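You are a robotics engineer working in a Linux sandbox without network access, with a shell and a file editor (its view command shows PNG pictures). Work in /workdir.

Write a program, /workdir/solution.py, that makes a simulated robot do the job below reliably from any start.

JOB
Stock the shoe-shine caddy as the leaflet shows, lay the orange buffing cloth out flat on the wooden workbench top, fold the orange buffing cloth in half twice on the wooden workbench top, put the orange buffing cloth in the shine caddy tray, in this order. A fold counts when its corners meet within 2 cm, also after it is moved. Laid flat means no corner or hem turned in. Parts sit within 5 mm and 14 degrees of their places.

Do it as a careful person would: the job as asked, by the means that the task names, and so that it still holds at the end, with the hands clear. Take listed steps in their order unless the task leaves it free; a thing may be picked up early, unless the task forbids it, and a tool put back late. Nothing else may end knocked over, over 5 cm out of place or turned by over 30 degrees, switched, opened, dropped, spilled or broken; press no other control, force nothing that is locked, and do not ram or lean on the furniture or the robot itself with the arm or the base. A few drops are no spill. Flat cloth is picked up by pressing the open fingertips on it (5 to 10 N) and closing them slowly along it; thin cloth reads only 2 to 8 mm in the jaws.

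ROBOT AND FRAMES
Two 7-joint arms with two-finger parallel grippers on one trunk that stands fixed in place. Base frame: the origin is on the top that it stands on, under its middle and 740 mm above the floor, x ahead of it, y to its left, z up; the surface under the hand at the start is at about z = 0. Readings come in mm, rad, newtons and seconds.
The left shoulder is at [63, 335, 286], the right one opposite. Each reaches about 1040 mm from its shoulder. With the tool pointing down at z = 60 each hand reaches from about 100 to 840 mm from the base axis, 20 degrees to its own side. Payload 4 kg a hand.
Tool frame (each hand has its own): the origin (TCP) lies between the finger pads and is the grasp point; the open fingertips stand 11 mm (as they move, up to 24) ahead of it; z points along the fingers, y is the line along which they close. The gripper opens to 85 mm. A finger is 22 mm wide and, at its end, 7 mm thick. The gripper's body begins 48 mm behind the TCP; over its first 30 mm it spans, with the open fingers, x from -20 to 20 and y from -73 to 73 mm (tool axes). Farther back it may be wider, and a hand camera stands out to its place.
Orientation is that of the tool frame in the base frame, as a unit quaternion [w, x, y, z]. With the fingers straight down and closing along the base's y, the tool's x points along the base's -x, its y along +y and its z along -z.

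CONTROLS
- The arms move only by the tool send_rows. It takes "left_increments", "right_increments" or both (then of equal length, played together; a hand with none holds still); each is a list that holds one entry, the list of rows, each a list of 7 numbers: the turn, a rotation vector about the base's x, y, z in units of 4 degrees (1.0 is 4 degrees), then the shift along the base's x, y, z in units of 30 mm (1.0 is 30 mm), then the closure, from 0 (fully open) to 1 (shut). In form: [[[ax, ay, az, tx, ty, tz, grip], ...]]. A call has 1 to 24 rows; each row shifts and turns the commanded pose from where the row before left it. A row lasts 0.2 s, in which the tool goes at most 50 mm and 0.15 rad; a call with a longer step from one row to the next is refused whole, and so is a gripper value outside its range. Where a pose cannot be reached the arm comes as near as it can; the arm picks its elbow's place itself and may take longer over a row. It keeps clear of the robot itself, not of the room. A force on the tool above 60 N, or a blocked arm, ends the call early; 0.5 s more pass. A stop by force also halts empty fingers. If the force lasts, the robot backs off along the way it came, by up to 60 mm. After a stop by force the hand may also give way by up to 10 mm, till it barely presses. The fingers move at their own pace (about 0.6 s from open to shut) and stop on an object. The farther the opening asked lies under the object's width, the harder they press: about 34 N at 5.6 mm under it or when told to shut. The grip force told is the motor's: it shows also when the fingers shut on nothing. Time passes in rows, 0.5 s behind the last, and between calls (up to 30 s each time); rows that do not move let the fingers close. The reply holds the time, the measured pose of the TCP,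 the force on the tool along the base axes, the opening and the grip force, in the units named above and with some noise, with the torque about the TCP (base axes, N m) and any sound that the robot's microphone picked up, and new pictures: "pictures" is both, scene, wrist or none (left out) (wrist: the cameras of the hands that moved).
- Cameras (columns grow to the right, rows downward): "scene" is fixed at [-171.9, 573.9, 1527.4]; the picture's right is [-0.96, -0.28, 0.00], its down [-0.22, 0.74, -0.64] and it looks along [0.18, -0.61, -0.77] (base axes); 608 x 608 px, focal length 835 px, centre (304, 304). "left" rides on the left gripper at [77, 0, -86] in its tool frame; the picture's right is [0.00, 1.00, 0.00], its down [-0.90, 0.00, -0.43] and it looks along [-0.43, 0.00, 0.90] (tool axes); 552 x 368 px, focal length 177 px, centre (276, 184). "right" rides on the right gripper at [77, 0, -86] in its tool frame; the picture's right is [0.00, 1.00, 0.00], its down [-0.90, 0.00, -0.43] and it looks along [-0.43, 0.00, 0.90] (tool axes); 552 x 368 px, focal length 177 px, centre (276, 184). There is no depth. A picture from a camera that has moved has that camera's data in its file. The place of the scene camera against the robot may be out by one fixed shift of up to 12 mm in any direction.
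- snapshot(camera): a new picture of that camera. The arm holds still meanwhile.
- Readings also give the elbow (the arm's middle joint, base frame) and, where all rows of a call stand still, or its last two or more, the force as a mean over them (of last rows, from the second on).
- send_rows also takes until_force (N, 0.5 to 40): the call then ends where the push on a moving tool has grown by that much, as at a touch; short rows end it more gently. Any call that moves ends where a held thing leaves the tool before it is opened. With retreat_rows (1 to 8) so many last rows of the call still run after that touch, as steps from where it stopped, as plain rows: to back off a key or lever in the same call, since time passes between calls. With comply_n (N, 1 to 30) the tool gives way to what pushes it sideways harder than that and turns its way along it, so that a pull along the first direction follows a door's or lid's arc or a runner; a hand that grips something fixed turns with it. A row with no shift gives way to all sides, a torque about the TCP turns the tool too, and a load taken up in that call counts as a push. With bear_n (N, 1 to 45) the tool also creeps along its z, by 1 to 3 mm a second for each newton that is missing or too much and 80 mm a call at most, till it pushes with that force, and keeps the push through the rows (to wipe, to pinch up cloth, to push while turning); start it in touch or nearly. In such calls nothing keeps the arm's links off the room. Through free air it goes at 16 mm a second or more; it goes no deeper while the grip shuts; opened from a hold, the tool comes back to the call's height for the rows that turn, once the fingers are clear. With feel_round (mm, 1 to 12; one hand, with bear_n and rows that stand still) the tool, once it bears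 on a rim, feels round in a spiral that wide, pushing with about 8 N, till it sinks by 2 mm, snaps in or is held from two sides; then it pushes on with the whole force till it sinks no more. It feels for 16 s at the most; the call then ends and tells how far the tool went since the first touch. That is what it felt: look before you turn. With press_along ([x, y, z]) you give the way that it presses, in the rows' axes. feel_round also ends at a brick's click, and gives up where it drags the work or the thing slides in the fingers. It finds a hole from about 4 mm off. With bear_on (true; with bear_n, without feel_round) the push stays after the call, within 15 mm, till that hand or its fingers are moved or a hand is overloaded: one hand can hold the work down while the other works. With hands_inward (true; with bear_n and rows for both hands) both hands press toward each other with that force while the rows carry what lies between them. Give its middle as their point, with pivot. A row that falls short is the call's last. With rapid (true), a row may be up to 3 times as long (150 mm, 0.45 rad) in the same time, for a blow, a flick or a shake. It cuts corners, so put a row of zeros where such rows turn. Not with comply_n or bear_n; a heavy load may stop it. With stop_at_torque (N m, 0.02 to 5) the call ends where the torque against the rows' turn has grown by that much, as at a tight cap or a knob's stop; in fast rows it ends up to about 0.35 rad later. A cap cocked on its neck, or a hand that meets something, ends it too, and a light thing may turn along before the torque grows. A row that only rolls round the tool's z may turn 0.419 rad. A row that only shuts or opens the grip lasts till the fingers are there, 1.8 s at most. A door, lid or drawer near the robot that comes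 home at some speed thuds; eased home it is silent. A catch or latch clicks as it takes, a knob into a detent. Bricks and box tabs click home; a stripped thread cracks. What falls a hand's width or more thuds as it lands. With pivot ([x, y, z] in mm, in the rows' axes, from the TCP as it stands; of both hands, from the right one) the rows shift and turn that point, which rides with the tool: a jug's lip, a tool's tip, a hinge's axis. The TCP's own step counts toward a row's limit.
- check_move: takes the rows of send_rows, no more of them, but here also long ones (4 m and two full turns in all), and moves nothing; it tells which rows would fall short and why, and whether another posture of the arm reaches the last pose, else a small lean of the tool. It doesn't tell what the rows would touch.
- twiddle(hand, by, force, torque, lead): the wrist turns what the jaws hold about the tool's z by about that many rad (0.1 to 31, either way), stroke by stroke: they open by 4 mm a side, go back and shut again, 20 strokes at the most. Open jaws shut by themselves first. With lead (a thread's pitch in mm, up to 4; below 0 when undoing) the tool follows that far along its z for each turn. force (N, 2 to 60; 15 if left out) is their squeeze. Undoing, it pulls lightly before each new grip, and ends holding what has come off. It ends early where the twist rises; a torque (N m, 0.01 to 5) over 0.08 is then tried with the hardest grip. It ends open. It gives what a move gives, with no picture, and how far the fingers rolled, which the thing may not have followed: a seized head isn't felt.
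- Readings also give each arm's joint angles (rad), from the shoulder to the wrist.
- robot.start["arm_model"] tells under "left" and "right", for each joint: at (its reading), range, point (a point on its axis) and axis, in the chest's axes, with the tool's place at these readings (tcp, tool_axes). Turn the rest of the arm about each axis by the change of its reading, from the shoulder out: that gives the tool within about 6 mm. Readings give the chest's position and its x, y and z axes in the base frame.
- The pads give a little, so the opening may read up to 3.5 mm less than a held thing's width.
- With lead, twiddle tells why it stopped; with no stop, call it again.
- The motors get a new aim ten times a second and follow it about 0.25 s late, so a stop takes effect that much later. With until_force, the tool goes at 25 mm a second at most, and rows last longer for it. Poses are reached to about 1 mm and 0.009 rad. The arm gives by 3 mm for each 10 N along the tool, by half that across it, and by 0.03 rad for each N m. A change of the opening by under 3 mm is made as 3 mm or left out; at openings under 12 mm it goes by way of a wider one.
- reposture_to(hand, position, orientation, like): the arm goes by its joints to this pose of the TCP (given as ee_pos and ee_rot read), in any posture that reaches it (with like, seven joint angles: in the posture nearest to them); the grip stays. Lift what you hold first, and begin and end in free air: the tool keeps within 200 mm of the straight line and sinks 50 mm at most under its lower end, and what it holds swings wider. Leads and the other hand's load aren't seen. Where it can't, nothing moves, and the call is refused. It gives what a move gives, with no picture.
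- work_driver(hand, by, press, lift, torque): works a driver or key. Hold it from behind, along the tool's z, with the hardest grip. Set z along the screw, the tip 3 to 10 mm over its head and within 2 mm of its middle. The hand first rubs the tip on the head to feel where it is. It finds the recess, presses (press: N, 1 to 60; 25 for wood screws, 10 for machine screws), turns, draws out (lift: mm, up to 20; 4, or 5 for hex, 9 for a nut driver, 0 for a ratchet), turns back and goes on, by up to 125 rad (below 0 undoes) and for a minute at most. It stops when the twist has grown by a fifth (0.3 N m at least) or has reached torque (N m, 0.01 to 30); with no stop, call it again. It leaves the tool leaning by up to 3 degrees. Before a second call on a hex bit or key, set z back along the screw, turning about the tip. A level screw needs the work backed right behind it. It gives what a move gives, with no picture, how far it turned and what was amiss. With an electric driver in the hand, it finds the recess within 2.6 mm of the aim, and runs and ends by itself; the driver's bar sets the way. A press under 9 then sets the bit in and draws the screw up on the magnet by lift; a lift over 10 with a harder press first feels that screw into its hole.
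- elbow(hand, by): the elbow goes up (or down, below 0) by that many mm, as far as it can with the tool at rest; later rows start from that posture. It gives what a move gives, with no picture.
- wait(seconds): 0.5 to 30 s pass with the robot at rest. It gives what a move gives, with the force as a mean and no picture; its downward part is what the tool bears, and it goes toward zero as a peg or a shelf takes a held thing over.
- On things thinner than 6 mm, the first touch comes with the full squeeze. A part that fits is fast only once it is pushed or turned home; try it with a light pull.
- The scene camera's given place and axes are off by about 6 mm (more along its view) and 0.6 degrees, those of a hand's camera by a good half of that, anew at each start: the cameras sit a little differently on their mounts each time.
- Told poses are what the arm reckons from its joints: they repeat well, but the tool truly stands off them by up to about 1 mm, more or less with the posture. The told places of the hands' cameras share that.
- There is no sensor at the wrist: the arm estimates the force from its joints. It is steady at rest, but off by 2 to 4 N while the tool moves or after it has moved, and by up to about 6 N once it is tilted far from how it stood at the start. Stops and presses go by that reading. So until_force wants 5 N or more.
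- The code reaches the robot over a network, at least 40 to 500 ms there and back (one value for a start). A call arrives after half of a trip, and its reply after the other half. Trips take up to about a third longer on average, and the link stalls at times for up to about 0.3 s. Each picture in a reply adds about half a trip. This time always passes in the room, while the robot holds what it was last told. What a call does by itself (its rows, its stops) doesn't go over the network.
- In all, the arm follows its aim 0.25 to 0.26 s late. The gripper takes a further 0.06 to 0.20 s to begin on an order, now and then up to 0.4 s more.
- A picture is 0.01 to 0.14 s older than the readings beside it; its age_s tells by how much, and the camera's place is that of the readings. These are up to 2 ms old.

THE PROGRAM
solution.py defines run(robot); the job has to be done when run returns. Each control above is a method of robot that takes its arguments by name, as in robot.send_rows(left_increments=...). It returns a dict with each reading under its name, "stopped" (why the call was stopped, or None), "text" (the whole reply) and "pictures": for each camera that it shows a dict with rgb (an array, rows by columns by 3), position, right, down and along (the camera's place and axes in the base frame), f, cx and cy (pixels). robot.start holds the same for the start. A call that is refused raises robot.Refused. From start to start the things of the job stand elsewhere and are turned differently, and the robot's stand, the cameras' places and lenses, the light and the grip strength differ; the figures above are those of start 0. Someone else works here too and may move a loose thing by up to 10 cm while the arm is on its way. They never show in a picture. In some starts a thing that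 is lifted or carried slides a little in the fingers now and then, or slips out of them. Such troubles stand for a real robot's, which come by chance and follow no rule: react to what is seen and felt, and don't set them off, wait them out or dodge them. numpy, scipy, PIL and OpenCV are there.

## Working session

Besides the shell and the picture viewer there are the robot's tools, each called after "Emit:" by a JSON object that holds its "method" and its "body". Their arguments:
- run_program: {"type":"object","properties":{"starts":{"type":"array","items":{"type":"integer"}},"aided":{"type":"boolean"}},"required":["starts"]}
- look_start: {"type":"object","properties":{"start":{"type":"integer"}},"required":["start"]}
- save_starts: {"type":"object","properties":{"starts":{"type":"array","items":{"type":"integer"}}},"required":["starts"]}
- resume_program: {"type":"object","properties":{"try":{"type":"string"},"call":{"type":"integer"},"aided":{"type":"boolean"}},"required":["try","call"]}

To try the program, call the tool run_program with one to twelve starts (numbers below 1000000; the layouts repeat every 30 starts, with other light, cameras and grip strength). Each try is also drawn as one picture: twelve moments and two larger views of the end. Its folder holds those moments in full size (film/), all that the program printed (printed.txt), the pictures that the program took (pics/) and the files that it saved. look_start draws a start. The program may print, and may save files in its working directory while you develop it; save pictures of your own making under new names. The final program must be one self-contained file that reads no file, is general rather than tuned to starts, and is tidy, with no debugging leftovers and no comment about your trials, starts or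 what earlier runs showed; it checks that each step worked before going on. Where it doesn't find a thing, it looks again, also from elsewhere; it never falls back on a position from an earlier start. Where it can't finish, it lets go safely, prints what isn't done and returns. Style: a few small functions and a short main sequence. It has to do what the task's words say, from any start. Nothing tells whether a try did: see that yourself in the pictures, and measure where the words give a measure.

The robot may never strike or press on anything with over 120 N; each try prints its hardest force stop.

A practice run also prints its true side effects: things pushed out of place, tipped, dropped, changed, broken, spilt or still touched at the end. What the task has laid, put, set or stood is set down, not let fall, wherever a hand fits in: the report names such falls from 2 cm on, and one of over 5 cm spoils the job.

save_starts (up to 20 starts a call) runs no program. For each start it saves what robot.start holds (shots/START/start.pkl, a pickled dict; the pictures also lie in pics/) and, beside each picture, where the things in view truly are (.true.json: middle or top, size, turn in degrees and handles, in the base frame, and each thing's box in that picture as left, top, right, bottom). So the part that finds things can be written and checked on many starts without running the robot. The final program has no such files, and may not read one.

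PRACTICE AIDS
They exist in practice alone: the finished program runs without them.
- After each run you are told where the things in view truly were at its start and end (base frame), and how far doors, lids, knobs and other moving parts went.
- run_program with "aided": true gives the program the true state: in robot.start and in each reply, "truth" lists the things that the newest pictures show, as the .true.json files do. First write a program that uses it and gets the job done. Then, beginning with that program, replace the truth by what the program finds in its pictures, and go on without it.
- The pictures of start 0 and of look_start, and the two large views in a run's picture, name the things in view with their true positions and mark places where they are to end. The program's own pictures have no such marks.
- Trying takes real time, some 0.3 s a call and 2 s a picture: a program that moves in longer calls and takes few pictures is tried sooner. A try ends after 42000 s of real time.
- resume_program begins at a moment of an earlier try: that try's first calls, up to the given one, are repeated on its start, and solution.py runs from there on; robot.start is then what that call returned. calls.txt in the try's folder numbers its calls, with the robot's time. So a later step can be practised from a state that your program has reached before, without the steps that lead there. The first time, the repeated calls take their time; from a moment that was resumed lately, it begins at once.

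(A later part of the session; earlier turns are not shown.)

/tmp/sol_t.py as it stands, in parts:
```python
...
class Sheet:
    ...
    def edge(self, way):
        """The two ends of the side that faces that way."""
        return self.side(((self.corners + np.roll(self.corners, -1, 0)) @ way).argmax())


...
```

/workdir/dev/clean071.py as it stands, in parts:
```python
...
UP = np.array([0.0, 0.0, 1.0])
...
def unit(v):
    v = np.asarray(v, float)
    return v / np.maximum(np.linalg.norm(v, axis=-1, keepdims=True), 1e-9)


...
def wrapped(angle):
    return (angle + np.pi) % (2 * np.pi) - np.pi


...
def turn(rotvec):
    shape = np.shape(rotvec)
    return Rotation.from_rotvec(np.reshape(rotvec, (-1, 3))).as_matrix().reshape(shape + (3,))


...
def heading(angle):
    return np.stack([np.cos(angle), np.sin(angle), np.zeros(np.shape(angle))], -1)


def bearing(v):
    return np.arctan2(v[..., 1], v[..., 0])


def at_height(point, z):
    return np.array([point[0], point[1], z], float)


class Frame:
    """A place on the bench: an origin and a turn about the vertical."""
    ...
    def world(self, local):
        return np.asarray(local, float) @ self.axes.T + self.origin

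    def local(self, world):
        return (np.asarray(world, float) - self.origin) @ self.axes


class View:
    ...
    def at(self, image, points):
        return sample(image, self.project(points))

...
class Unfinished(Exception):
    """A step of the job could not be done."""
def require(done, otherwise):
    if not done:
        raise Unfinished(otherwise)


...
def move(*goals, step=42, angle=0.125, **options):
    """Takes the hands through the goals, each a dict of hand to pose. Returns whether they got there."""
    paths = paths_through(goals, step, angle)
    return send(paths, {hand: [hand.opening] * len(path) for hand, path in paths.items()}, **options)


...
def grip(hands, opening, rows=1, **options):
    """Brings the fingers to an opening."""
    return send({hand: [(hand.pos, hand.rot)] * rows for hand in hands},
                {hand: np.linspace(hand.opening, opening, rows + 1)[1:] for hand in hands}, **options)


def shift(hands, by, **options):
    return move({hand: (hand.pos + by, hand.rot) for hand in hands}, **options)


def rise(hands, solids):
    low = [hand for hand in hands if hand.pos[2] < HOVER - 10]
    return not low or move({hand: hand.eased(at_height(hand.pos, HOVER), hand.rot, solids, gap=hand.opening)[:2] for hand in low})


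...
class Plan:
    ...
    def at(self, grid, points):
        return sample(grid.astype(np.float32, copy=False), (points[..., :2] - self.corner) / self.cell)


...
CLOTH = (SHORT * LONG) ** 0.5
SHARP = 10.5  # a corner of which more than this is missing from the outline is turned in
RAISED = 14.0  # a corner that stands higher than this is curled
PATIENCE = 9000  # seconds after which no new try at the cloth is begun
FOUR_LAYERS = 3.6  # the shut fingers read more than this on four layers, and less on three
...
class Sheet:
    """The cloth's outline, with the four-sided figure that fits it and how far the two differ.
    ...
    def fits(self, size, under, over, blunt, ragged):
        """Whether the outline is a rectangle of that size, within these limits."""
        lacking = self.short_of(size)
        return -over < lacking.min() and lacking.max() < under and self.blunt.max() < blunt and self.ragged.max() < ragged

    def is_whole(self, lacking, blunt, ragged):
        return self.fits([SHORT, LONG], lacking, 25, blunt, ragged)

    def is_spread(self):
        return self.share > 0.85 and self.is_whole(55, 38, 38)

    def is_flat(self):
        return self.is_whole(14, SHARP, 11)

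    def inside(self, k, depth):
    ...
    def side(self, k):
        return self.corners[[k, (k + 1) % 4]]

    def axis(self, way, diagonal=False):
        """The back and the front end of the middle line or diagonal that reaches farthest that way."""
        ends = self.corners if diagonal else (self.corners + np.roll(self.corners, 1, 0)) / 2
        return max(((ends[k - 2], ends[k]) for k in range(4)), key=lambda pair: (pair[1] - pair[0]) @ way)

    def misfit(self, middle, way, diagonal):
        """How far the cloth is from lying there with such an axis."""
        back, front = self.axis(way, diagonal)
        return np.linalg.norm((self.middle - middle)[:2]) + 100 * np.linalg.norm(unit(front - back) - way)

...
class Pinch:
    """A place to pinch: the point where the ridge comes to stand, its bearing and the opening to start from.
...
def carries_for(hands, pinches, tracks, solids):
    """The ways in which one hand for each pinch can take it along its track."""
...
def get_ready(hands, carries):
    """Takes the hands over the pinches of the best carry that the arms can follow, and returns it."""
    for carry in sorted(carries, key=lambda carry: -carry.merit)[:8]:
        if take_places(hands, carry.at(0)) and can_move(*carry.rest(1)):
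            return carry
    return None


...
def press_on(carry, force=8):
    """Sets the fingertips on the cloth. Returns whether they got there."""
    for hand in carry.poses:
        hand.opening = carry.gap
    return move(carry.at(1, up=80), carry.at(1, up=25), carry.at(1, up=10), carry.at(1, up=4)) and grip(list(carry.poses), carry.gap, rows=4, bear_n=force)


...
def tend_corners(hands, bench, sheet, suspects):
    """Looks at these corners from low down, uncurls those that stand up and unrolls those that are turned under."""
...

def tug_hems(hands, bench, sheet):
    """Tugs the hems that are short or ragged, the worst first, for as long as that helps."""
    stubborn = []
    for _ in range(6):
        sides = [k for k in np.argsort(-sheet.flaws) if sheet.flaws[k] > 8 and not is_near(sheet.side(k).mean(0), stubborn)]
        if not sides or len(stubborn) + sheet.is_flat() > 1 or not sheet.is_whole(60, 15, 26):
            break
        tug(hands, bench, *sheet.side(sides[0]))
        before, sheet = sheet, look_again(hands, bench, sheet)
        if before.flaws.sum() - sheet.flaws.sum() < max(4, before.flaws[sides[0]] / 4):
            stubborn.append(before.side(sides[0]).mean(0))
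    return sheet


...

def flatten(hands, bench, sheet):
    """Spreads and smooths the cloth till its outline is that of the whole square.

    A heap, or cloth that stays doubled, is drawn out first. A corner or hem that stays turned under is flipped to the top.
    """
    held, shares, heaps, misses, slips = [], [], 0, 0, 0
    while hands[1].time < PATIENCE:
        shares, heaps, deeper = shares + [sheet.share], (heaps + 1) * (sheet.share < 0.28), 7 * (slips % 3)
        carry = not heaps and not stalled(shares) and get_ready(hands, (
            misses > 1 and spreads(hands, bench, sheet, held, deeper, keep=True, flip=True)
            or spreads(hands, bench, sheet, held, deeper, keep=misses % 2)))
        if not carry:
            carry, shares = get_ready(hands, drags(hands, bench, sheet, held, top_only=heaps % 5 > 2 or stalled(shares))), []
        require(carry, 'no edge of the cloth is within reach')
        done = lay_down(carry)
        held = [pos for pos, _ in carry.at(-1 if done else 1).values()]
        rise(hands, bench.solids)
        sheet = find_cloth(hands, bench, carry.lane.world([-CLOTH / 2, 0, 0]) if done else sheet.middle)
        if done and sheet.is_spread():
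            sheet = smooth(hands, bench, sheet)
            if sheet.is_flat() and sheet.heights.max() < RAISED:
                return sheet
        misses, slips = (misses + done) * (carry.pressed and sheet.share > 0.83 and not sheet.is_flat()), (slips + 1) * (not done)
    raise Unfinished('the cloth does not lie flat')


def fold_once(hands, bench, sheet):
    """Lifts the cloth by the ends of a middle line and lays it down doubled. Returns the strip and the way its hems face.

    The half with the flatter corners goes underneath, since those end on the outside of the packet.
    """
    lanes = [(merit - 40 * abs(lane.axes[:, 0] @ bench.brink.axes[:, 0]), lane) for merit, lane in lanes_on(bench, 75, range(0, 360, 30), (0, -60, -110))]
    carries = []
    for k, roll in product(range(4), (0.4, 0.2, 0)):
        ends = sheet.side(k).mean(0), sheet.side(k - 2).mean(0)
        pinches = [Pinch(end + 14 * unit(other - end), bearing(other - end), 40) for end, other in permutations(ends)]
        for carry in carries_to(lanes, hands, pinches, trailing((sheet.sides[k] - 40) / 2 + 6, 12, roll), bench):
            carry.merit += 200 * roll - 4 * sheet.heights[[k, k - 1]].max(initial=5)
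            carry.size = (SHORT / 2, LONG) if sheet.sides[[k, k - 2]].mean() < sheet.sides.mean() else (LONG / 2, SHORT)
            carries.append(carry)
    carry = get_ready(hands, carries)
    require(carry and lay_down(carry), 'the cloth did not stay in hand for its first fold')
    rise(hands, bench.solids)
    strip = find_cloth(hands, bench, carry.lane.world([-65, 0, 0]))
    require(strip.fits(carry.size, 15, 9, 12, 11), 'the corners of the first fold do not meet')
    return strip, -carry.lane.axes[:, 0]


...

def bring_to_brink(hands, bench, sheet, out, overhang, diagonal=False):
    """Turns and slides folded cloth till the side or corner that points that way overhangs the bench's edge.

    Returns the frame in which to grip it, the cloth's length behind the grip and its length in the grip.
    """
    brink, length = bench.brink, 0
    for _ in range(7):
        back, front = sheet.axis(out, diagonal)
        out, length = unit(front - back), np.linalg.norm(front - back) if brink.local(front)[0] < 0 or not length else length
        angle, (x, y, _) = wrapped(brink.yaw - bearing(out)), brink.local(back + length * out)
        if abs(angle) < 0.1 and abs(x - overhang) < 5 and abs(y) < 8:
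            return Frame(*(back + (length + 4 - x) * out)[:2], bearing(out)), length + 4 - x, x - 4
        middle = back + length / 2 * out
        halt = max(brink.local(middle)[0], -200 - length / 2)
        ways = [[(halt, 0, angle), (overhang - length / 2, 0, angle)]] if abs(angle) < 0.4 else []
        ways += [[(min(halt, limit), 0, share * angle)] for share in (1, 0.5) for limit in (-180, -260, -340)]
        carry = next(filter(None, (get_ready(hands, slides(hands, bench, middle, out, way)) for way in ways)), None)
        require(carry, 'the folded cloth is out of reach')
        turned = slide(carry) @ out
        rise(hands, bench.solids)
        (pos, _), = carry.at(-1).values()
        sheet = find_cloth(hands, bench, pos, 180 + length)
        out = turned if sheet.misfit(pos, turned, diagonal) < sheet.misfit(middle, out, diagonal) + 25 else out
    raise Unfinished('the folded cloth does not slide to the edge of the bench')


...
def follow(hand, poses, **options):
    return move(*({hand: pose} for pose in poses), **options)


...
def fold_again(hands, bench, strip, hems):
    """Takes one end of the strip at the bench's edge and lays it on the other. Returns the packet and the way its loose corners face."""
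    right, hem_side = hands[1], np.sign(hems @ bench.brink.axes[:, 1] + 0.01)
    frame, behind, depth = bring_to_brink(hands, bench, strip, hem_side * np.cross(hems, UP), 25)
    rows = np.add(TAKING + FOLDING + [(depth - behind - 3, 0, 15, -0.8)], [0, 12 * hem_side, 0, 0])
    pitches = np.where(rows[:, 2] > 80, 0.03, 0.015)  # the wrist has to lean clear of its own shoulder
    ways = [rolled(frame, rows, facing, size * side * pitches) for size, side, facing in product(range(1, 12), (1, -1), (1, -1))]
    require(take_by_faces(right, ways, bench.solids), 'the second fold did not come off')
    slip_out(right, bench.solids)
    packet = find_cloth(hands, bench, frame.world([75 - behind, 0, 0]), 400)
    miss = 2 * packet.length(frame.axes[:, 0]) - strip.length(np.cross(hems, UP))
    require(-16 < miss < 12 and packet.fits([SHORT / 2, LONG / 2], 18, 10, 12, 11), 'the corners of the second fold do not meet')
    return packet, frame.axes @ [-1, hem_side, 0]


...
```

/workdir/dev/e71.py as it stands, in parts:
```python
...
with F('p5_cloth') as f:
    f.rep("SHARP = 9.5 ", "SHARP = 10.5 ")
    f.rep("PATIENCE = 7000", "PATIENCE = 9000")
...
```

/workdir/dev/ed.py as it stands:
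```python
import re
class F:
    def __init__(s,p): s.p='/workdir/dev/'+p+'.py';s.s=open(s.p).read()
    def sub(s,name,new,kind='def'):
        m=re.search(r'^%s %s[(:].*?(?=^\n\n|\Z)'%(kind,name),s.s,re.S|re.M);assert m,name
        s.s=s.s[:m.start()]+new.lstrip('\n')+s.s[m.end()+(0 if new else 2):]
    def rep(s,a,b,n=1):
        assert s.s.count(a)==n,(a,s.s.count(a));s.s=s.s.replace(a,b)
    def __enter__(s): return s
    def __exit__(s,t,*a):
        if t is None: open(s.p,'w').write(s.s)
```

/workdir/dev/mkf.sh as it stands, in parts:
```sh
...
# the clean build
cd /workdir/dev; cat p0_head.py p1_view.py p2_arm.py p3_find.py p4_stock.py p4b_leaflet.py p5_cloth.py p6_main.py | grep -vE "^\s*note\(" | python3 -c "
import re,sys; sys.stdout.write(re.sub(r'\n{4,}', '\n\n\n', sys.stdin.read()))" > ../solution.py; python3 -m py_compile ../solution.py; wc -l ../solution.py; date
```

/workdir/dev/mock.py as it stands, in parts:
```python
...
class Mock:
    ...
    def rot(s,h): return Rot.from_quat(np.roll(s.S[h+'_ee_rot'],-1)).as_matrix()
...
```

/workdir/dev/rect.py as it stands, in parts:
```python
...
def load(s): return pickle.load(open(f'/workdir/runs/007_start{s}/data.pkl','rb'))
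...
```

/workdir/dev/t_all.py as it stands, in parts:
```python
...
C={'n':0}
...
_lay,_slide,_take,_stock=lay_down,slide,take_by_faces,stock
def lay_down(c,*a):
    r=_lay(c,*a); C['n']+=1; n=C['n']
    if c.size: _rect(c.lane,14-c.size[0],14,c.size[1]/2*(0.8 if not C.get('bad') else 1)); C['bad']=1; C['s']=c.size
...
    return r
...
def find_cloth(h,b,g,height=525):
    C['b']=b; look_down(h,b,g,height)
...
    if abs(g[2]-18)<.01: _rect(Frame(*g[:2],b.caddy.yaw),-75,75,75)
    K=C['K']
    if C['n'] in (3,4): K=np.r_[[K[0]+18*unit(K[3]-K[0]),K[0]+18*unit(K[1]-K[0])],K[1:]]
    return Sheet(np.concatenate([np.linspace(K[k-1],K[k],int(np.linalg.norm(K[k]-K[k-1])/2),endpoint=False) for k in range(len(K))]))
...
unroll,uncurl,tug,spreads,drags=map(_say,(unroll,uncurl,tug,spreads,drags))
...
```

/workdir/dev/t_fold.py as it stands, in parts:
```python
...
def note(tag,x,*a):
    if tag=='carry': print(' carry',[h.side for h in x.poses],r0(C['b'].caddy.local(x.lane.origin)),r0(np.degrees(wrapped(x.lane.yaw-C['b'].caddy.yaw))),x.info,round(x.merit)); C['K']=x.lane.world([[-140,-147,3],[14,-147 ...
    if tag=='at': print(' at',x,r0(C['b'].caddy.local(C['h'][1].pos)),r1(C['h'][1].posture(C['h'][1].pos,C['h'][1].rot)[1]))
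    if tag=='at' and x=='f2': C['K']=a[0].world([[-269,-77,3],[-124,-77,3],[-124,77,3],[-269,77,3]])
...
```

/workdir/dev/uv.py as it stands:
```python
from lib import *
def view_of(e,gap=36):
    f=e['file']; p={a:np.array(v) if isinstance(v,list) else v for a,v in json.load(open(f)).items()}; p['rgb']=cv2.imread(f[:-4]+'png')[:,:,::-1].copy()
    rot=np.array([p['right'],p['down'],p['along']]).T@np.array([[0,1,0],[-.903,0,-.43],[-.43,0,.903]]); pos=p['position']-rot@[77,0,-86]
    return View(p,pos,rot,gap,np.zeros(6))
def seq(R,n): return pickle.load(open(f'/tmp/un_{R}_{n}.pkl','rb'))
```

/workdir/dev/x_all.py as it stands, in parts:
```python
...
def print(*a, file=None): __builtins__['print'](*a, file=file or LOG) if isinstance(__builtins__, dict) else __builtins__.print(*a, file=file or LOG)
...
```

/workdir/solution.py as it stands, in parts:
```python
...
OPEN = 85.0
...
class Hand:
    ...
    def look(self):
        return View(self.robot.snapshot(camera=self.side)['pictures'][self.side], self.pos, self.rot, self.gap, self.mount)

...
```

```bash
cd /workdir/dev; cat > e73.py <<'EOF'
from ed import F
with F('p5_cloth') as f:
    f.rep("SHARP = 10.5 ", "SHARP = 9.5 ")
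    f.rep("""    def is_flat(self):
        return self.is_whole(14, SHARP, 11)
""", """    def is_flat(self, leeway):
        return self.is_whole(10.5 + leeway, 9 + leeway / 8, 9 + leeway / 2)
""")
    f.rep("def tug_hems(hands, bench, sheet):", "def tug_hems(hands, bench, sheet, leeway):")
    f.rep("len(stubborn) + sheet.is_flat() > 1", "len(stubborn) + sheet.is_flat(leeway) > 1")
    f.sub('smooth', '''
def smooth(hands, bench, sheet, leeway):
    """Sees to the corners and the hems of a cloth that lies nearly flat; once more if little is left to do."""
    sheet = tug_hems(hands, bench, tend_corners(hands, bench, sheet, np.arange(4)), leeway)
    if sheet.is_whole(22, 18, 16) and not sheet.is_flat(leeway):
        sheet = tug_hems(hands, bench, tend_corners(hands, bench, sheet, np.flatnonzero(sheet.blunt > SHARP)), leeway)
    return sheet
''')
    f.sub('stalled', '''
class Spreading:
    """What the tries at spreading the cloth have come to so far."""

    def __init__(self, sheet):
        self.held, self.shares, self.heaps = [], [sheet.share], sheet.share < HEAP
        self.stalls = self.misses = self.slips = 0

    def stalled(self):
        return any(len(self.shares) > n and max(self.shares[-n:]) < min(self.shares[-n - 1] + 0.06, limit)
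                   for n, limit in ((3, 0.65), (5, 0.8), (8, 0.85)))

    def next_carry(self, hands, bench, sheet):
        """A heap, or cloth that stays doubled, is drawn out. A corner or hem that stays turned under is flipped to the top."""
        job, stalled = (hands, bench, sheet, self.held, 7 * (self.slips % 3)), self.stalled()
        flip = self.misses > 3 or stalled and sheet.share > 0.55 and self.stalls % 2 == 0
        return (flip and get_ready(hands, spreads(*job, keep=True, flip=True))
                or not (self.heaps or stalled) and get_ready(hands, spreads(*job, keep=self.misses == 2))
                or get_ready(hands, drags(*job, top_only=self.heaps % 5 > 2 or stalled)))

    def record(self, carry, done, sheet):
        self.held = [pos for pos, _ in carry.at(-1 if done else 1).values()]
        self.stalls += self.stalled()
        self.shares = self.shares * (carry.taut and not self.stalled()) + [sheet.share]
        self.heaps, self.slips = (self.heaps + 1) * (sheet.share < HEAP), (self.slips + 1) * (not done)
        self.misses = (self.misses + done * (2 if sheet.blunt.max() > 13 else 1)) * (carry.pressed and sheet.share > 0.83)
''')
    f.sub('flatten', '''
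def flatten(hands, bench, sheet):
    """Spreads and smooths the cloth till its outline is that of the whole square, with some leeway for creases that last."""
    spreading, smoothings = Spreading(sheet), 0
    while hands[1].time < PATIENCE:
        carry = spreading.next_carry(hands, bench, sheet)
        require(carry, 'no edge of the cloth is within reach')
        done = lay_down(carry)
        rise(hands, bench.solids)
        sheet = find_cloth(hands, bench, carry.lane.world([-CLOTH / 2, 0, 0]) if done else sheet.middle)
        note('flat', sheet, ('Fs'[carry.pressed] if carry.taut else 'dD'[carry.gap == 36]) + 'x' * (not done))
        if done and sheet.is_spread():
            leeway, smoothings = np.clip(smoothings - 3, 0, 12), smoothings + 1
            sheet = smooth(hands, bench, sheet, leeway)
            if sheet.is_flat(leeway) and sheet.heights.max() < RAISED:
                return sheet
        spreading.record(carry, done, sheet)
    raise Unfinished('the cloth does not lie flat')
''')
    f.rep("PATIENCE = 9000 ", "HEAP = 0.28  # cloth that covers less than this share of its full size is a heap\nPATIENCE = 9000 ")
    f.rep("(sheet.sides[k] - 40) / 2 + 6, 12, roll)", "(sheet.sides[k] - 40) / 2 + 11, 12, roll)")
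    f.rep("strip.fits(carry.size, 15, 9, 12, 11)", "strip.fits(carry.size, 11.5, 9, 10, 10)")
    f.sub('slides', '''
def slides(hands, bench, middle, out, ahead, stations):
    """The ways to press on folded cloth, so far ahead of its middle, and slide it through stations by the brink.

    A station is a place for the middle and a turn.
    """
    pinch = Pinch(middle + ahead * out, bearing(out) + np.pi / 2, 70, level=4)
    stations = [(*bench.brink.local(middle)[:2], 0)] + stations
    x, y, turns = np.concatenate([np.linspace(a, b, 4)[1:] for a, b in zip(stations, stations[1:])]).T
    points = bench.brink.world(np.c_[x, y, 0 * x + pinch.point[2]]) + ahead * heading(bearing(out) + turns)
    return carries_for(hands, [pinch], [(points, turns, 0 * points)], bench.solids)
''')
    f.sub('slide', '''
def slide(hands, bench, middle, out, ways):
    """Slides folded cloth on the first of these ways that an arm can follow. Returns where it should then lie and point."""
    for ahead, stations in ways:
        carry = get_ready(hands, slides(hands, bench, middle, out, ahead, stations))
        if carry:
            break
    require(carry, 'the folded cloth is out of reach')
    ((hand, (pos, rot)),), (x, y, angle) = carry.poses.items(), stations[-1]
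    if press_on(carry, 7):
        for place, axes in zip(pos[2:], rot[2:]):
            move({hand: (at_height(place, hand.pos[2]), axes)}, step=14, angle=0.06, bear_n=6)
    shift([hand], 30 * UP, step=10)
    rise(hands, bench.solids)
    return bench.brink.world([x, y, 0]), turn(angle * UP) @ out
''')
    f.sub('bring_to_brink', '''
def bring_to_brink(hands, bench, sheet, out, overhang, diagonal=False):
    """Turns and slides folded cloth till the side or corner that points that way overhangs the bench's edge.

    It is drawn there by its front part, since cloth rucks up ahead of the fingers.
    Returns the frame in which to grip it, the cloth's length behind the grip and its length in the grip.
    """
    brink, length = bench.brink, 0
    for attempt in range(7):
        back, front = sheet.axis(out, diagonal)
        out, length = unit(front - back), np.linalg.norm(front - back) if brink.local(front)[0] < 0 or not length else length
        angle, (x, y, _) = wrapped(brink.yaw - bearing(out)), brink.local(back + length * out)
        if abs(angle) < 0.1 and abs(x - overhang) < 5 and abs(y) < 8 + attempt:
            require(diagonal or sheet.blunt.max() < 15 and sheet.ragged.max() < 12, 'the folded cloth has rucked up')
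            return Frame(*(back + (length + 4 - x) * out)[:2], bearing(out)), length + 4 - x, x - 4
        middle = back + length / 2 * out
        halt, ahead = max(brink.local(middle)[0], -200 - length / 2), 50 * (not diagonal and x < overhang - 5)
        ways = [(by, [(halt, 0, angle), (overhang - length / 2, 0, angle)]) for by in (ahead, 0) if abs(angle) < 0.4]
        ways += [(0, [(min(halt, limit), 0, share * angle)]) for share in (1, 0.5) for limit in (-180, -260, -340)]
        moved, turned = slide(hands, bench, middle, out, ways)
        sheet = find_cloth(hands, bench, moved, 180 + length)
        out = turned if sheet.misfit(moved, turned, diagonal) < sheet.misfit(middle, out, diagonal) + 25 else out
        note('slid', sheet, brink)
    raise Unfinished('the folded cloth does not slide to the edge of the bench')
''')
    f.rep("[(depth - behind - 3, 0, 15, -0.8)]", "[(depth - behind - 7, 3 * hem_side, 15, -0.8)]")
EOF
python3 e73.py && grep -n "slide(\|slides(" p*.py x_*.py t_*.py | grep -v "^p5" | head; cat t_all.py; cat t_fold.py; cat mkf.sh; cat p4b_leaflet.py
```

```text
t_all.py:13:def slide(c):
t_all.py:14:    R=_slide(c); (h,(p,r)),=c.poses.items(); t=p+16*r[...,2]; C['K']=(C['K']-t[1]*[1,1,0])@R.T+t[-1]*[1,1,0]; return R
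t_fold.py:11:def slide(c):
t_fold.py:12:    R=_slide(c); (h,(p,r)),=c.poses.items(); t=p+16*r[...,2]; C['K']=(C['K']-t[1]*[1,1,0])@R.T+t[-1]*[1,1,0]; print(' slide',h.side,r0(C['b'].brink.local(t[-1])),r0(np.degrees(bearing(R[:,0]))),round(c.merit),'lean',r1(arccos(-r[1,2,2]))); return R
t_why.py:6:        out = heading(b.caddy.yaw + np.radians(a)); c = slides(hands, b, b.middle + 105 * out, out, 42)
# whole-run smoke test of solution.py with an ideal cloth: python3 t_all.py N [stock]
import sys
s=open('/workdir/solution.py').read()+'''
import time,os,sys
C={'n':0}
def _rect(F,a,b,w): C['K']=F.world([[a,-w,3],[b,-w,3],[b,w,3],[a,w,3]])
_lay,_slide,_take,_stock=lay_down,slide,take_by_faces,stock
def lay_down(c,*a):
    r=_lay(c,*a); C['n']+=1; n=C['n']
    if c.size: _rect(c.lane,14-c.size[0],14,c.size[1]/2*(0.8 if not C.get('bad') else 1)); C['bad']=1; C['s']=c.size
    else: _rect(c.lane,*((-260,0,80) if n==1 else (-240,17,138) if n==2 else (-298,17,147)))
    return r
def slide(c):
    R=_slide(c); (h,(p,r)),=c.poses.items(); t=p+16*r[...,2]; C['K']=(C['K']-t[1]*[1,1,0])@R.T+t[-1]*[1,1,0]; return R
def take_by_faces(h,*a): _rect(C['b'].brink,25-C['s'][1],25-C['s'][1]/2,C['s'][0]/2); return _take(h,*a)
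def find_cloth(h,b,g,height=525):
    C['b']=b; look_down(h,b,g,height)
    if 'K' not in C: _rect(Frame(*b.caddy.world([-370,140,0])[:2],b.caddy.yaw+1.5),-150,0,70)
    if abs(g[2]-18)<.01: _rect(Frame(*g[:2],b.caddy.yaw),-75,75,75)
    K=C['K']
    if C['n'] in (3,4): K=np.r_[[K[0]+18*unit(K[3]-K[0]),K[0]+18*unit(K[1]-K[0])],K[1:]]
    return Sheet(np.concatenate([np.linspace(K[k-1],K[k],int(np.linalg.norm(K[k]-K[k-1])/2),endpoint=False) for k in range(len(K))]))
def _say(f):
    def g(*a,**k): r=f(*a,**k); print(f.__name__,k,len(r) if isinstance(r,list) else ''); return r
    return g
unroll,uncurl,tug,spreads,drags=map(_say,(unroll,uncurl,tug,spreads,drags))
_tip=tip_height
def tip_height(*a):
    _tip(*a); C['t']=C.get('t',0)+1; print('tip look',np.round(a[0][1].pos),np.round(a[0][1].rot[2,2],2)); return 20*(C['t']==2)
def look_for_leaflet(h,b,g): b.furnish(g,b.parts)
def stock(h,b,k):
    if len(sys.argv)>2 and not C.get('st'):
        C['st']=1; os.environ['GAP']='53'
        try: _stock(h,b,k)
        finally: os.environ['GAP']='4'
    b.furnish(b.leaflet,[Part(k,b.caddy.world(k.well),UP) for k in KINDS])
'''
n=sys.argv[1]; open(f'/tmp/sol_t{n}.py','w').write(s)
exec(open('/workdir/dev/mock.py').read().replace('/workdir/solution.py',f'/tmp/sol_t{n}.py').replace('/tmp/mock','/tmp/mock'+n))
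if 'class Spy' in s: print('\n'.join(l[:80] for l in open('log.txt').read().split('\n') if not l.startswith(('  wipe','  at','near','close','held',' plan','  down'))))
# mock run of fold_once, fold_again, stow with an ideal cloth: python3 t_fold.py N [yaw]
import sys
s=''.join(open(f'/workdir/dev/{p}.py').read() for p in 'p0_head p1_view p2_arm p3_find p4_stock p4b_leaflet p5_cloth x_spy'.split())+'''
import time
C=CTX={}
def note(tag,x,*a):
    if tag=='carry': print(' carry',[h.side for h in x.poses],r0(C['b'].caddy.local(x.lane.origin)),r0(np.degrees(wrapped(x.lane.yaw-C['b'].caddy.yaw))),x.info,round(x.merit)); C['K']=x.lane.world([[-140,-147,3],[14,-147,3],[14,147,3],[-140,147,3]]); x.size=[157,294]
    if tag=='at': print(' at',x,r0(C['b'].caddy.local(C['h'][1].pos)),r1(C['h'][1].posture(C['h'][1].pos,C['h'][1].rot)[1]))
    if tag=='at' and x=='f2': C['K']=a[0].world([[-269,-77,3],[-124,-77,3],[-124,77,3],[-269,77,3]])
_slide=slide
def slide(c):
    R=_slide(c); (h,(p,r)),=c.poses.items(); t=p+16*r[...,2]; C['K']=(C['K']-t[1]*[1,1,0])@R.T+t[-1]*[1,1,0]; print(' slide',h.side,r0(C['b'].brink.local(t[-1])),r0(np.degrees(bearing(R[:,0]))),round(c.merit),'lean',r1(arccos(-r[1,2,2]))); return R
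_take=take_by_faces
def take_by_faces(h,ways,s): way=max(ways,key=lambda w:ease_of(h,w,s)); print(' take',r0(h.room(*map(np.array,zip(*way)),10,C['b'].solids)),r1(way[3][1][:,[0,2]].T@C['b'].brink.axes)); return _take(h,ways,s)
def find_cloth(h,b,g,height=525):
    v=look_down(h,b,g,height); K=C['K']; print('  look',r0(h[1].room(v.pos,v.rot,85,b.solids)),r1(v.rot[2]),v.sees(K.mean(0)+1.1*(K-K.mean(0))))
    return Sheet(np.concatenate([np.linspace(K[k-1],K[k],120,endpoint=False) for k in range(4)]))
def run(robot):
    spy=Spy(robot); hands=[Hand(spy,s) for s in ('left','right')]; b=survey(hands); C.update(bench=b,b=b,h=hands)
    b.furnish(Frame(*b.caddy.world([170,345,0])[:2],b.caddy.yaw),[Part(k,b.caddy.world(k.well),UP) for k in KINDS]); b.find_brink(-203); B=b.brink; measure_brink(hands,b); b.brink=B
    C['K']=Frame(*b.middle[:2],b.caddy.yaw+YAW).world([[-157,-147,3],[157,-147,3],[157,147,3],[-157,147,3]]); t=time.process_time()
    r=fold_once(hands,b,find_cloth(hands,b,b.middle)); print('cpu',time.process_time()-t); stow(hands,b,*fold_again(hands,b,*r)); print('cpu',time.process_time()-t)
YAW=%s
''' % (sys.argv[2] if len(sys.argv)>2 else 0)
open('/tmp/sol_r.py','w').write(s)
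exec(open('/workdir/dev/mock.py').read().replace('/workdir/solution.py','/tmp/sol_r.py'))
#!/bin/bash
# the clean build
cd /workdir/dev; cat p0_head.py p1_view.py p2_arm.py p3_find.py p4_stock.py p4b_leaflet.py p5_cloth.py p6_main.py | grep -vE "^\s*note\(" | python3 -c "
import re,sys; sys.stdout.write(re.sub(r'\n{4,}', '\n\n\n', sys.stdin.read()))" > ../solution.py; python3 -m py_compile ../solution.py; wc -l ../solution.py; date


# ---------------------------------------------------------------- making room

def look_for_leaflet(hands, bench, guess):
    """Brings the leaflet's place up to date."""
    stand_by(hands[0])
    views = []
    for u in (-120, 60, -330, 200):
        views.append(look_from(hands[1], guess.world([u, -150, 400]), guess.yaw - np.pi / 2, bench.steady, high=True))
        leaflet = find_leaflet(views, bench.wood, bench.frame.yaw)
        if leaflet:
            note('leaflet', leaflet, guess, views)
            return bench.furnish(leaflet, bench.parts)
    raise Unfinished('the leaflet is not to be seen')


def slides_of(hands, start, goal, solids):
    """The ways to set a hand's fingertips on an end of the leaflet's foot and slide it, the farthest first.

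    Each is the hand, the leaflet's places on the way and the hand's poses there.
    """
    angle = wrapped(goal.yaw - start.yaw)
    angle *= abs(angle) > 0.25 or np.linalg.norm(goal.origin - start.origin) > 100  # a short slide hardly turns it
    states = np.linspace([*start.origin[:2], start.yaw], [*goal.origin[:2], start.yaw + angle], 21)
    places, found = [Frame(*state) for state in states], []
    for (hand, idle), (end, yaw), pitch in product((hands, hands[::-1]), ((-1, 0), (1, np.pi)), (0.4, 0.6)):
        rot = pointing(yaw, pitch)
        pos = [end * 195, 40, 2 + 11 * np.sin(pitch)] - tip_ahead(64) * rot[:, 2]
        poses = [(place.world(pos), place.axes @ rot) for place in places]
        rooms = list(takewhile(lambda room: room > 6, (hand.room(*pose, 64, solids + [idle.at_rest(), plate_of(place)])
                                                       for place, pose in zip(places, poses))))
        if len(rooms) > 2:
            found.append((len(rooms) + min(min(rooms), 15) / 15 - 2 * pitch, hand, places[:len(rooms)], poses[:len(rooms)]))
    return [slide[1:] for slide in sorted(found, key=lambda slide: -slide[0])]


def slide_leaflet(hands, bench, goal, within):
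    """Slides the leaflet by its foot to the goal, in as many goes as that takes."""
    place = bench.leaflet
    for _ in range(6):
        look_for_leaflet(hands, bench, place)
        if np.linalg.norm(bench.leaflet.origin - goal.origin) < within and abs(wrapped(bench.leaflet.yaw - goal.yaw)) < 0.3:
            return
        for hand, places, poses in slides_of(hands, bench.leaflet, goal, bench.steady):
            (pos, rot), hand.opening = poses[0], 64
            stand_by(hands[hand is hands[0]])
            if travel(hand, (pos + rot @ [12, 0, -100], rot), bench.solids, high=True) and can_move({hand: poses[0]}, {hand: poses[-1]}):
                break
        else:
            break
        if move({hand: (pos + 4 * UP, rot)}, step=12) and grip([hand], 64, rows=5, bear_n=13, press_along=[0, 0, -1]):
            place, (end, turned) = places[-1], poses[-1]
            move({hand: (at_height(end, hand.pos[2]), turned)}, step=18)
        grip([hand], 70)
        for way in (12 * UP, hand.rot @ [6, 0, -50], hand.rot @ [6, 0, -50]):
            shift([hand], way, step=14)
        rise([hand], bench.steady + [plate_of(place)])
    raise Unfinished('the leaflet cannot be slid to its place')
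```

```bash
cd /workdir/dev; cat > a95.py <<'EOF'
from uv import *
# strip slides: middle, bearing, length, width per step
for R in ('071','060'):
  for f in sorted(glob.glob(f'/tmp/un_{R}_*.pkl')):
    D=pickle.load(open(f,'rb')); S=[Sheet(e['ring']) for e in D]
    for i in range(1,len(D)):
        if 440<D[i]['h']<515 and S[i].share>.4:
            def d(s):
                k=s.sides.argmax(); a=bearing(s.side(k)[1]-s.side(k)[0]); return f"({s.middle[0]:.0f},{s.middle[1]:.0f}) {np.degrees(a)%180:.0f} L{s.length(heading(a)):.0f} b{s.blunt.max():.0f}"
            print(f[-6:-4],i,d(S[i-1]),'->',d(S[i]))
EOF
python3 a95.py
```

```text
75 12 (432,-200) 30 L311 b10 -> (292,-172) 180 L310 b11
75 13 (292,-172) 180 L310 b11 -> (83,-167) 179 L298 b12
75 36 (432,-198) 29 L314 b5 -> (294,-172) 1 L312 b6
75 37 (294,-172) 1 L312 b6 -> (81,-167) 180 L305 b9
76 78 (439,-193) 30 L314 b5 -> (300,-165) 1 L313 b5
76 79 (300,-165) 1 L313 b5 -> (77,-159) 1 L301 b12
77 11 (390,-191) 150 L294 b6 -> (289,-160) 179 L293 b7
77 12 (289,-160) 179 L293 b7 -> (74,-158) 2 L282 b11
78 56 (438,-188) 30 L318 b6 -> (322,-173) 8 L317 b8
78 57 (322,-173) 8 L317 b8 -> (74,-163) 1 L310 b10
79 99 (391,-193) 150 L315 b5 -> (318,-165) 171 L314 b6
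79 100 (318,-165) 171 L314 b6 -> (78,-161) 0 L307 b8
79 144 (387,-197) 152 L294 b7 -> (316,-163) 171 L295 b6
79 145 (316,-163) 171 L295 b6 -> (66,-160) 2 L288 b11
80 21 (438,-199) 29 L315 b7 -> (301,-170) 1 L313 b5
80 22 (301,-170) 1 L313 b5 -> (82,-159) 0 L302 b9
82 47 (382,-104) 45 L315 b5 -> (193,-441) 46 L308 b5
82 48 (193,-441) 46 L308 b5 -> (192,-441) 45 L309 b6
83 10 (426,-197) 30 L309 b6 -> (292,-172) 0 L309 b5
83 11 (292,-172) 0 L309 b5 -> (77,-164) 180 L290 b19
84 14 (378,-104) 44 L297 b8 -> (193,-438) 45 L294 b7
84 15 (193,-438) 45 L294 b7 -> (190,-442) 44 L291 b11
85 13 (391,-192) 150 L292 b4 -> (310,-159) 173 L291 b5
85 14 (310,-159) 173 L291 b5 -> (85,-159) 174 L286 b8
85 15 (85,-159) 174 L286 b8 -> (74,-160) 175 L279 b8
85 16 (74,-160) 175 L279 b8 -> (75,-159) 177 L274 b8
85 17 (75,-159) 177 L274 b8 -> (75,-159) 177 L274 b9
85 18 (75,-159) 177 L274 b9 -> (76,-159) 178 L270 b8
85 19 (76,-159) 178 L270 b8 -> (76,-159) 178 L270 b8
85 43 (437,-208) 119 L294 b9 -> (288,-161) 178 L293 b8
85 44 (288,-161) 178 L293 b8 -> (73,-163) 179 L284 b10
86 19 (436,-204) 31 L315 b7 -> (300,-175) 179 L315 b9
86 20 (300,-175) 179 L315 b9 -> (86,-157) 1 L303 b9
86 21 (86,-157) 1 L303 b9 -> (85,-158) 1 L304 b9
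63 127 (391,-201) 150 L297 b11 -> (373,-191) 154 L297 b12
63 128 (373,-191) 154 L297 b12 -> (371,-191) 154 L298 b11
64 12 (436,-187) 30 L313 b6 -> (298,-159) 0 L313 b6
64 13 (298,-159) 0 L313 b6 -> (72,-163) 179 L305 b9
65 52 (385,-190) 151 L311 b5 -> (297,-165) 179 L309 b5
65 53 (297,-165) 179 L309 b5 -> (79,-164) 1 L305 b9
65 81 (386,-198) 150 L292 b9 -> (289,-163) 178 L283 b9
65 82 (289,-163) 178 L283 b9 -> (67,-162) 0 L273 b11
65 99 (431,-194) 31 L312 b8 -> (297,-167) 1 L310 b6
65 100 (297,-167) 1 L310 b6 -> (78,-166) 1 L306 b7
66 12 (381,-106) 45 L293 b6 -> (187,-445) 46 L282 b8
67 16 (389,-197) 150 L293 b5 -> (286,-165) 179 L291 b4
67 17 (286,-165) 179 L291 b4 -> (69,-161) 1 L280 b9
67 35 (388,-195) 150 L294 b4 -> (289,-165) 179 L292 b5
67 36 (289,-165) 179 L292 b5 -> (71,-158) 1 L269 b7
68 18 (428,-194) 29 L309 b6 -> (291,-167) 1 L309 b5
68 19 (291,-167) 1 L309 b5 -> (79,-168) 1 L298 b6
70 66 (386,-198) 150 L288 b8 -> (285,-167) 178 L286 b9
70 67 (285,-167) 178 L286 b9 -> (66,-163) 178 L261 b7
71 11 (389,-198) 150 L288 b5 -> (288,-167) 179 L286 b5
71 12 (288,-167) 179 L286 b5 -> (68,-165) 1 L264 b9
71 30 (390,-199) 150 L289 b7 -> (289,-167) 179 L287 b5
71 31 (289,-167) 179 L287 b5 -> (69,-163) 180 L270 b10
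73 44 (389,-203) 149 L292 b8 -> (296,-170) 179 L291 b8
73 45 (296,-170) 179 L291 b8 -> (71,-168) 1 L283 b12
74 12 (436,-194) 29 L315 b8 -> (296,-167) 0 L315 b7
74 13 (296,-167) 0 L315 b7 -> (80,-168) 0 L307 b6
```

```bash
cd /workdir/dev; cat > e74.py <<'EOF'
from ed import F
with F('p5_cloth') as f:
    f.rep("""        ways = [(by, [(halt, 0, angle), (overhang - length / 2, 0, angle)]) for by in (ahead, 0) if abs(angle) < 0.4]
""", """        lined_up = abs(angle) < 0.4 and (diagonal or abs(y) < 45)
        ways = [(by, [(halt, 0, angle), (overhang - length / 2, 0, angle)]) for by in (ahead, 0) if lined_up]
""")
with F('t_all') as f:
    f.rep("""def slide(c):
    R=_slide(c); (h,(p,r)),=c.poses.items(); t=p+16*r[...,2]; C['K']=(C['K']-t[1]*[1,1,0])@R.T+t[-1]*[1,1,0]; return R
""", """def slide(h,b,m,o,w):
    p,t=_slide(h,b,m,o,w); C['K']=(C['K']-m*[1,1,0])@turn((bearing(t)-bearing(o))*UP).T+p*[1,1,0]; print('slide',np.round(b.brink.local(p)),[np.round(b.brink.local(x.pos)) for x in h]); return p,t
""")
EOF
python3 e74.py; bash mkf.sh; python3 lint.py; (time python3 t_all.py 1) 2>&1 | tail -70 | cut -c1-150 & (python3 t_all.py 2 2>&1 | tail -14 | cut -c1-150 > /tmp/t2.txt); wait; cat /tmp/t2.txt
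```

```text
1956 ../solution.py
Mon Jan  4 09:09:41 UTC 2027
unused top []
unknown set() longest 155
Traceback (most recent call last):
  File "/workdir/dev/t_all.py", line 39, in <module>
    exec(open('/workdir/dev/mock.py').read().replace('/workdir/solution.py',f'/tmp/sol_t{n}.py').replace('/tmp/mock','/tmp/mock'+n))
    ~~~~^^^^^^^^^^^^^^^^^^^^^^^^^^^^^^^^^^^^^^^^^^^^^^^^^^^^^^^^^^^^^^^^^^^^^^^^^^^^^^^^^^^^^^^^^^^^^^^^^^^^^^^^^^^^^^^^^^^^^^^^^^^^
  File "<string>", line 39, in <module>
  File "/tmp/sol_t1.py", line 1951, in run
    put_cloth_away(hands, bench)
    ~~~~~~~~~~~~~~^^^^^^^^^^^^^^
  File "/tmp/sol_t1.py", line 1932, in put_cloth_away
    sheet = flatten(hands, bench, find_cloth(hands, bench, bench.middle + 220 * bench.brink.axes[:, 0]))
  File "/tmp/sol_t1.py", line 1738, in flatten
    carry = spreading.next_carry(hands, bench, sheet)
  File "/tmp/sol_t1.py", line 1724, in next_carry
    or get_ready(hands, drags(*job, top_only=self.heaps % 5 > 2 or stalled)))
                        ~~~~~^^^^^^^^^^^^^^^^^^^^^^^^^^^^^^^^^^^^^^^^^^^^^^
  File "/tmp/sol_t1.py", line 1978, in g
    def g(*a,**k): r=f(*a,**k); print(f.__name__,k,len(r) if isinstance(r,list) else ''); return r
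                     ~^^^^^^^^
TypeError: drags() got multiple values for argument 'top_only'

real	0m7.945s
user	0m6.696s
sys	0m1.189s
  File "/tmp/sol_t2.py", line 1951, in run
    put_cloth_away(hands, bench)
    ~~~~~~~~~~~~~~^^^^^^^^^^^^^^
  File "/tmp/sol_t2.py", line 1932, in put_cloth_away
    sheet = flatten(hands, bench, find_cloth(hands, bench, bench.middle + 220 * bench.brink.axes[:, 0]))
  File "/tmp/sol_t2.py", line 1738, in flatten
    carry = spreading.next_carry(hands, bench, sheet)
  File "/tmp/sol_t2.py", line 1724, in next_carry
    or get_ready(hands, drags(*job, top_only=self.heaps % 5 > 2 or stalled)))
                        ~~~~~^^^^^^^^^^^^^^^^^^^^^^^^^^^^^^^^^^^^^^^^^^^^^^
  File "/tmp/sol_t2.py", line 1978, in g
    def g(*a,**k): r=f(*a,**k); print(f.__name__,k,len(r) if isinstance(r,list) else ''); return r
                     ~^^^^^^^^
TypeError: drags() got multiple values for argument 'top_only'
```

```bash
cd /workdir/dev; cat > e75.py <<'EOF'
from ed import F
with F('p5_cloth') as f:
    f.rep("job, stalled = (hands, bench, sheet, self.held, 7 * (self.slips % 3)), self.stalled()", "job, deeper, stalled = (hands, bench, sheet, self.held), 7 * (self.slips % 3), self.stalled()")
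    f.rep("spreads(*job, keep", "spreads(*job, deeper, keep", 2)
EOF
python3 e75.py; bash mkf.sh; python3 lint.py; (time python3 t_all.py 1) 2>&1 | tail -70 | cut -c1-150 & (python3 t_all.py 2 2>&1 | tail -14 | cut -c1-150 > /tmp/t2.txt); wait; cat /tmp/t2.txt; cat un.py
```

```text
1956 ../solution.py
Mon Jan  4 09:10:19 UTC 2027
unused top []
unknown set() longest 155
drags {'top_only': False} 131
spreads {'keep': np.False_} 8
spreads {'keep': np.False_} 4
tip look [ 326. -292.   70.] -0.9
tip look [ 509. -293.   70.] -0.9
tip look [ 510. -121.   70.] -0.9
tip look [ 326. -121.   70.] -0.9
uncurl {} 
unroll {} 
tip look [ 509. -293.   70.] -0.9
tip look [ 510. -121.   70.] -0.9
tip look [ 510. -121.   70.] -0.9
unroll {} 
tip look [ 510. -121.   70.] -0.9
spreads {'keep': np.False_} 4
tip look [ 326. -292.   70.] -0.9
tip look [ 509. -293.   70.] -0.9
tip look [ 510. -121.   70.] -0.9
tip look [ 326. -121.   70.] -0.9
unroll {} 
tip look [ 510. -121.   70.] -0.9
tip look [ 510. -121.   70.] -0.9
unroll {} 
tip look [ 510. -121.   70.] -0.9
spreads {'keep': np.True_} 4
tip look [ 326. -292.   70.] -0.9
tip look [ 509. -292.   70.] -0.9
tip look [ 510. -121.   70.] -0.9
tip look [ 326. -121.   70.] -0.9
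Beginning again, since the corners of the first fold do not meet.
spreads {'keep': False} 9
tip look [ 365. -292.   70.] -0.9
tip look [ 548. -292.   70.] -0.9
tip look [ 549. -121.   70.] -0.9
tip look [ 365. -121.   70.] -0.9
slide [-347.    0.    0.] [array([-394., -336.,  430.]), array([-347.,    0.,  310.])]
slide [-122.    0.    0.] [array([-72.,  -5., 310.]), array([-349.,  314.,  390.])]
slide [-195.    0.    0.] [array([-195.,    0.,  310.]), array([-349.,  314.,  390.])]
slide [-76.  -0.   0.] [array([-76.,  -5., 310.]), array([-349.,  314.,  390.])]
The caddy is stocked, and the folded cloth lies in its tray.
calls 391 cpu 74

real	1m14.712s
user	1m15.178s
sys	0m1.352s
tip look [401.  23.  70.] -0.9
Beginning again, since the corners of the first fold do not meet.
spreads {'keep': False} 6
tip look [ 273. -108.   70.] -0.9
tip look [ 395. -227.   70.] -0.9
tip look [523. -97.  70.] -0.9
tip look [401.  23.  70.] -0.9
slide [-357.    0.    0.] [array([-357.,    0.,  310.]), array([-179.,  102.,  390.])]
slide [-132.    0.    0.] [array([-368., -405.,  430.]), array([-82.,   9., 310.])]
slide [-260.   -0.    0.] [array([-264.,    2.,  310.]), array([-179.,  102.,  390.])]
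slide [-260.   -0.    0.] [array([-368., -405.,  430.]), array([-260.,    5.,  310.])]
slide [-76.   0.   0.] [array([-368., -405.,  430.]), array([-76.,   9., 310.])]
The caddy is stocked, and the folded cloth lies in its tray.
calls 415 cpu 76
# un.py RUN : sheets from the pictures of an un-aided run
from lib import *
for d in sorted(glob.glob(f'/workdir/runs/{sys.argv[1]}_start*')):
    n=int(d.split('start')[1]); hands,b=bench_of(2 if n%30 in LAYOUT_B else 1)
    calls=[l.split() for l in open(d+'/calls.txt') if l[0].isdigit()]; T={int(c[0]):(float(c[1]),c[3]) for c in calls}
    snaps=[k for k in sorted(T) if T[k][1]=='snapshot']; files=sorted([f for f in glob.glob(d+'/pics/*_right.json') if '/000_' not in f],key=lambda f:int(f.split('/')[-1].split('_')[0]))
    out=[]; V=[]
    for k,f in zip(snaps,files):
        p={a:np.array(v) if isinstance(v,list) else v for a,v in json.load(open(f)).items()}; p['rgb']=cv2.imread(f[:-4]+'png')[:,:,::-1].copy()
        rot=np.array([p['right'],p['down'],p['along']]).T@np.array([[0,1,0],[-.903,0,-.43],[-.43,0,.903]]); pos=p['position']-rot@[77,0,-86]
        if len(V)<3: V.append(View(p,pos,rot,85,np.zeros(6))); b.wood=wood_tone(V); continue
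        if T[k-1][1]!='reposture_to' and abs(p['position'][2]-525)>6: continue
        v=View(p,pos,rot,36,np.zeros(6)); ring=cloth_outline(v,b)
        if ring is None: continue
        S=Sheet(ring); N=260; s=1.7 if p['position'][2]>450 else 1.1
        I,J=np.meshgrid(np.arange(N),np.arange(N)); X=np.stack([(I-N/2)*s,(N/2-J)*s,I*0],-1)@b.caddy.axes.T+S.middle
        out.append(dict(call=k,t=T[k][0],ring=ring,h=p['position'][2],file=f,im=sample(p['rgb'],v.project(X))[:,:,::-1].copy(),kinds=''.join(T[j][1][0] for j in range(([0]+snaps)[snaps.index(k)]+1,k))))
    pickle.dump(out,open(f'/tmp/un_{sys.argv[1]}_{n}.pkl','wb'))
    print(n,len(out),' '.join((f'[{i}]' if i%10==0 else '')+str(round(100*area_of(e['ring'])/CLOTH**2)) for i,e in enumerate(out)))
```

```bash
cd /workdir/dev; bash mkf.sh; cp ../solution.py clean072.py; cat > x_peek.py <<'EOF'


_follow = follow


def follow(hand, poses, **options):
    if hand.opening == OPEN:
        return all(_follow(hand, [pose], **options) and hand.look() for pose in poses)
    return _follow(hand, poses, **options)
EOF
cat x_peek.py >> ../solution.py; python3 t_all.py 1 2>&1 | tail -3
```

```text
1956 ../solution.py
slide [-76.  -0.   0.] [array([-76.,  -5., 310.]), array([-349.,  314.,  390.])]
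The caddy is stocked, and the folded cloth lies in its tray.
calls 393 cpu 49
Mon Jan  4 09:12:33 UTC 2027
```

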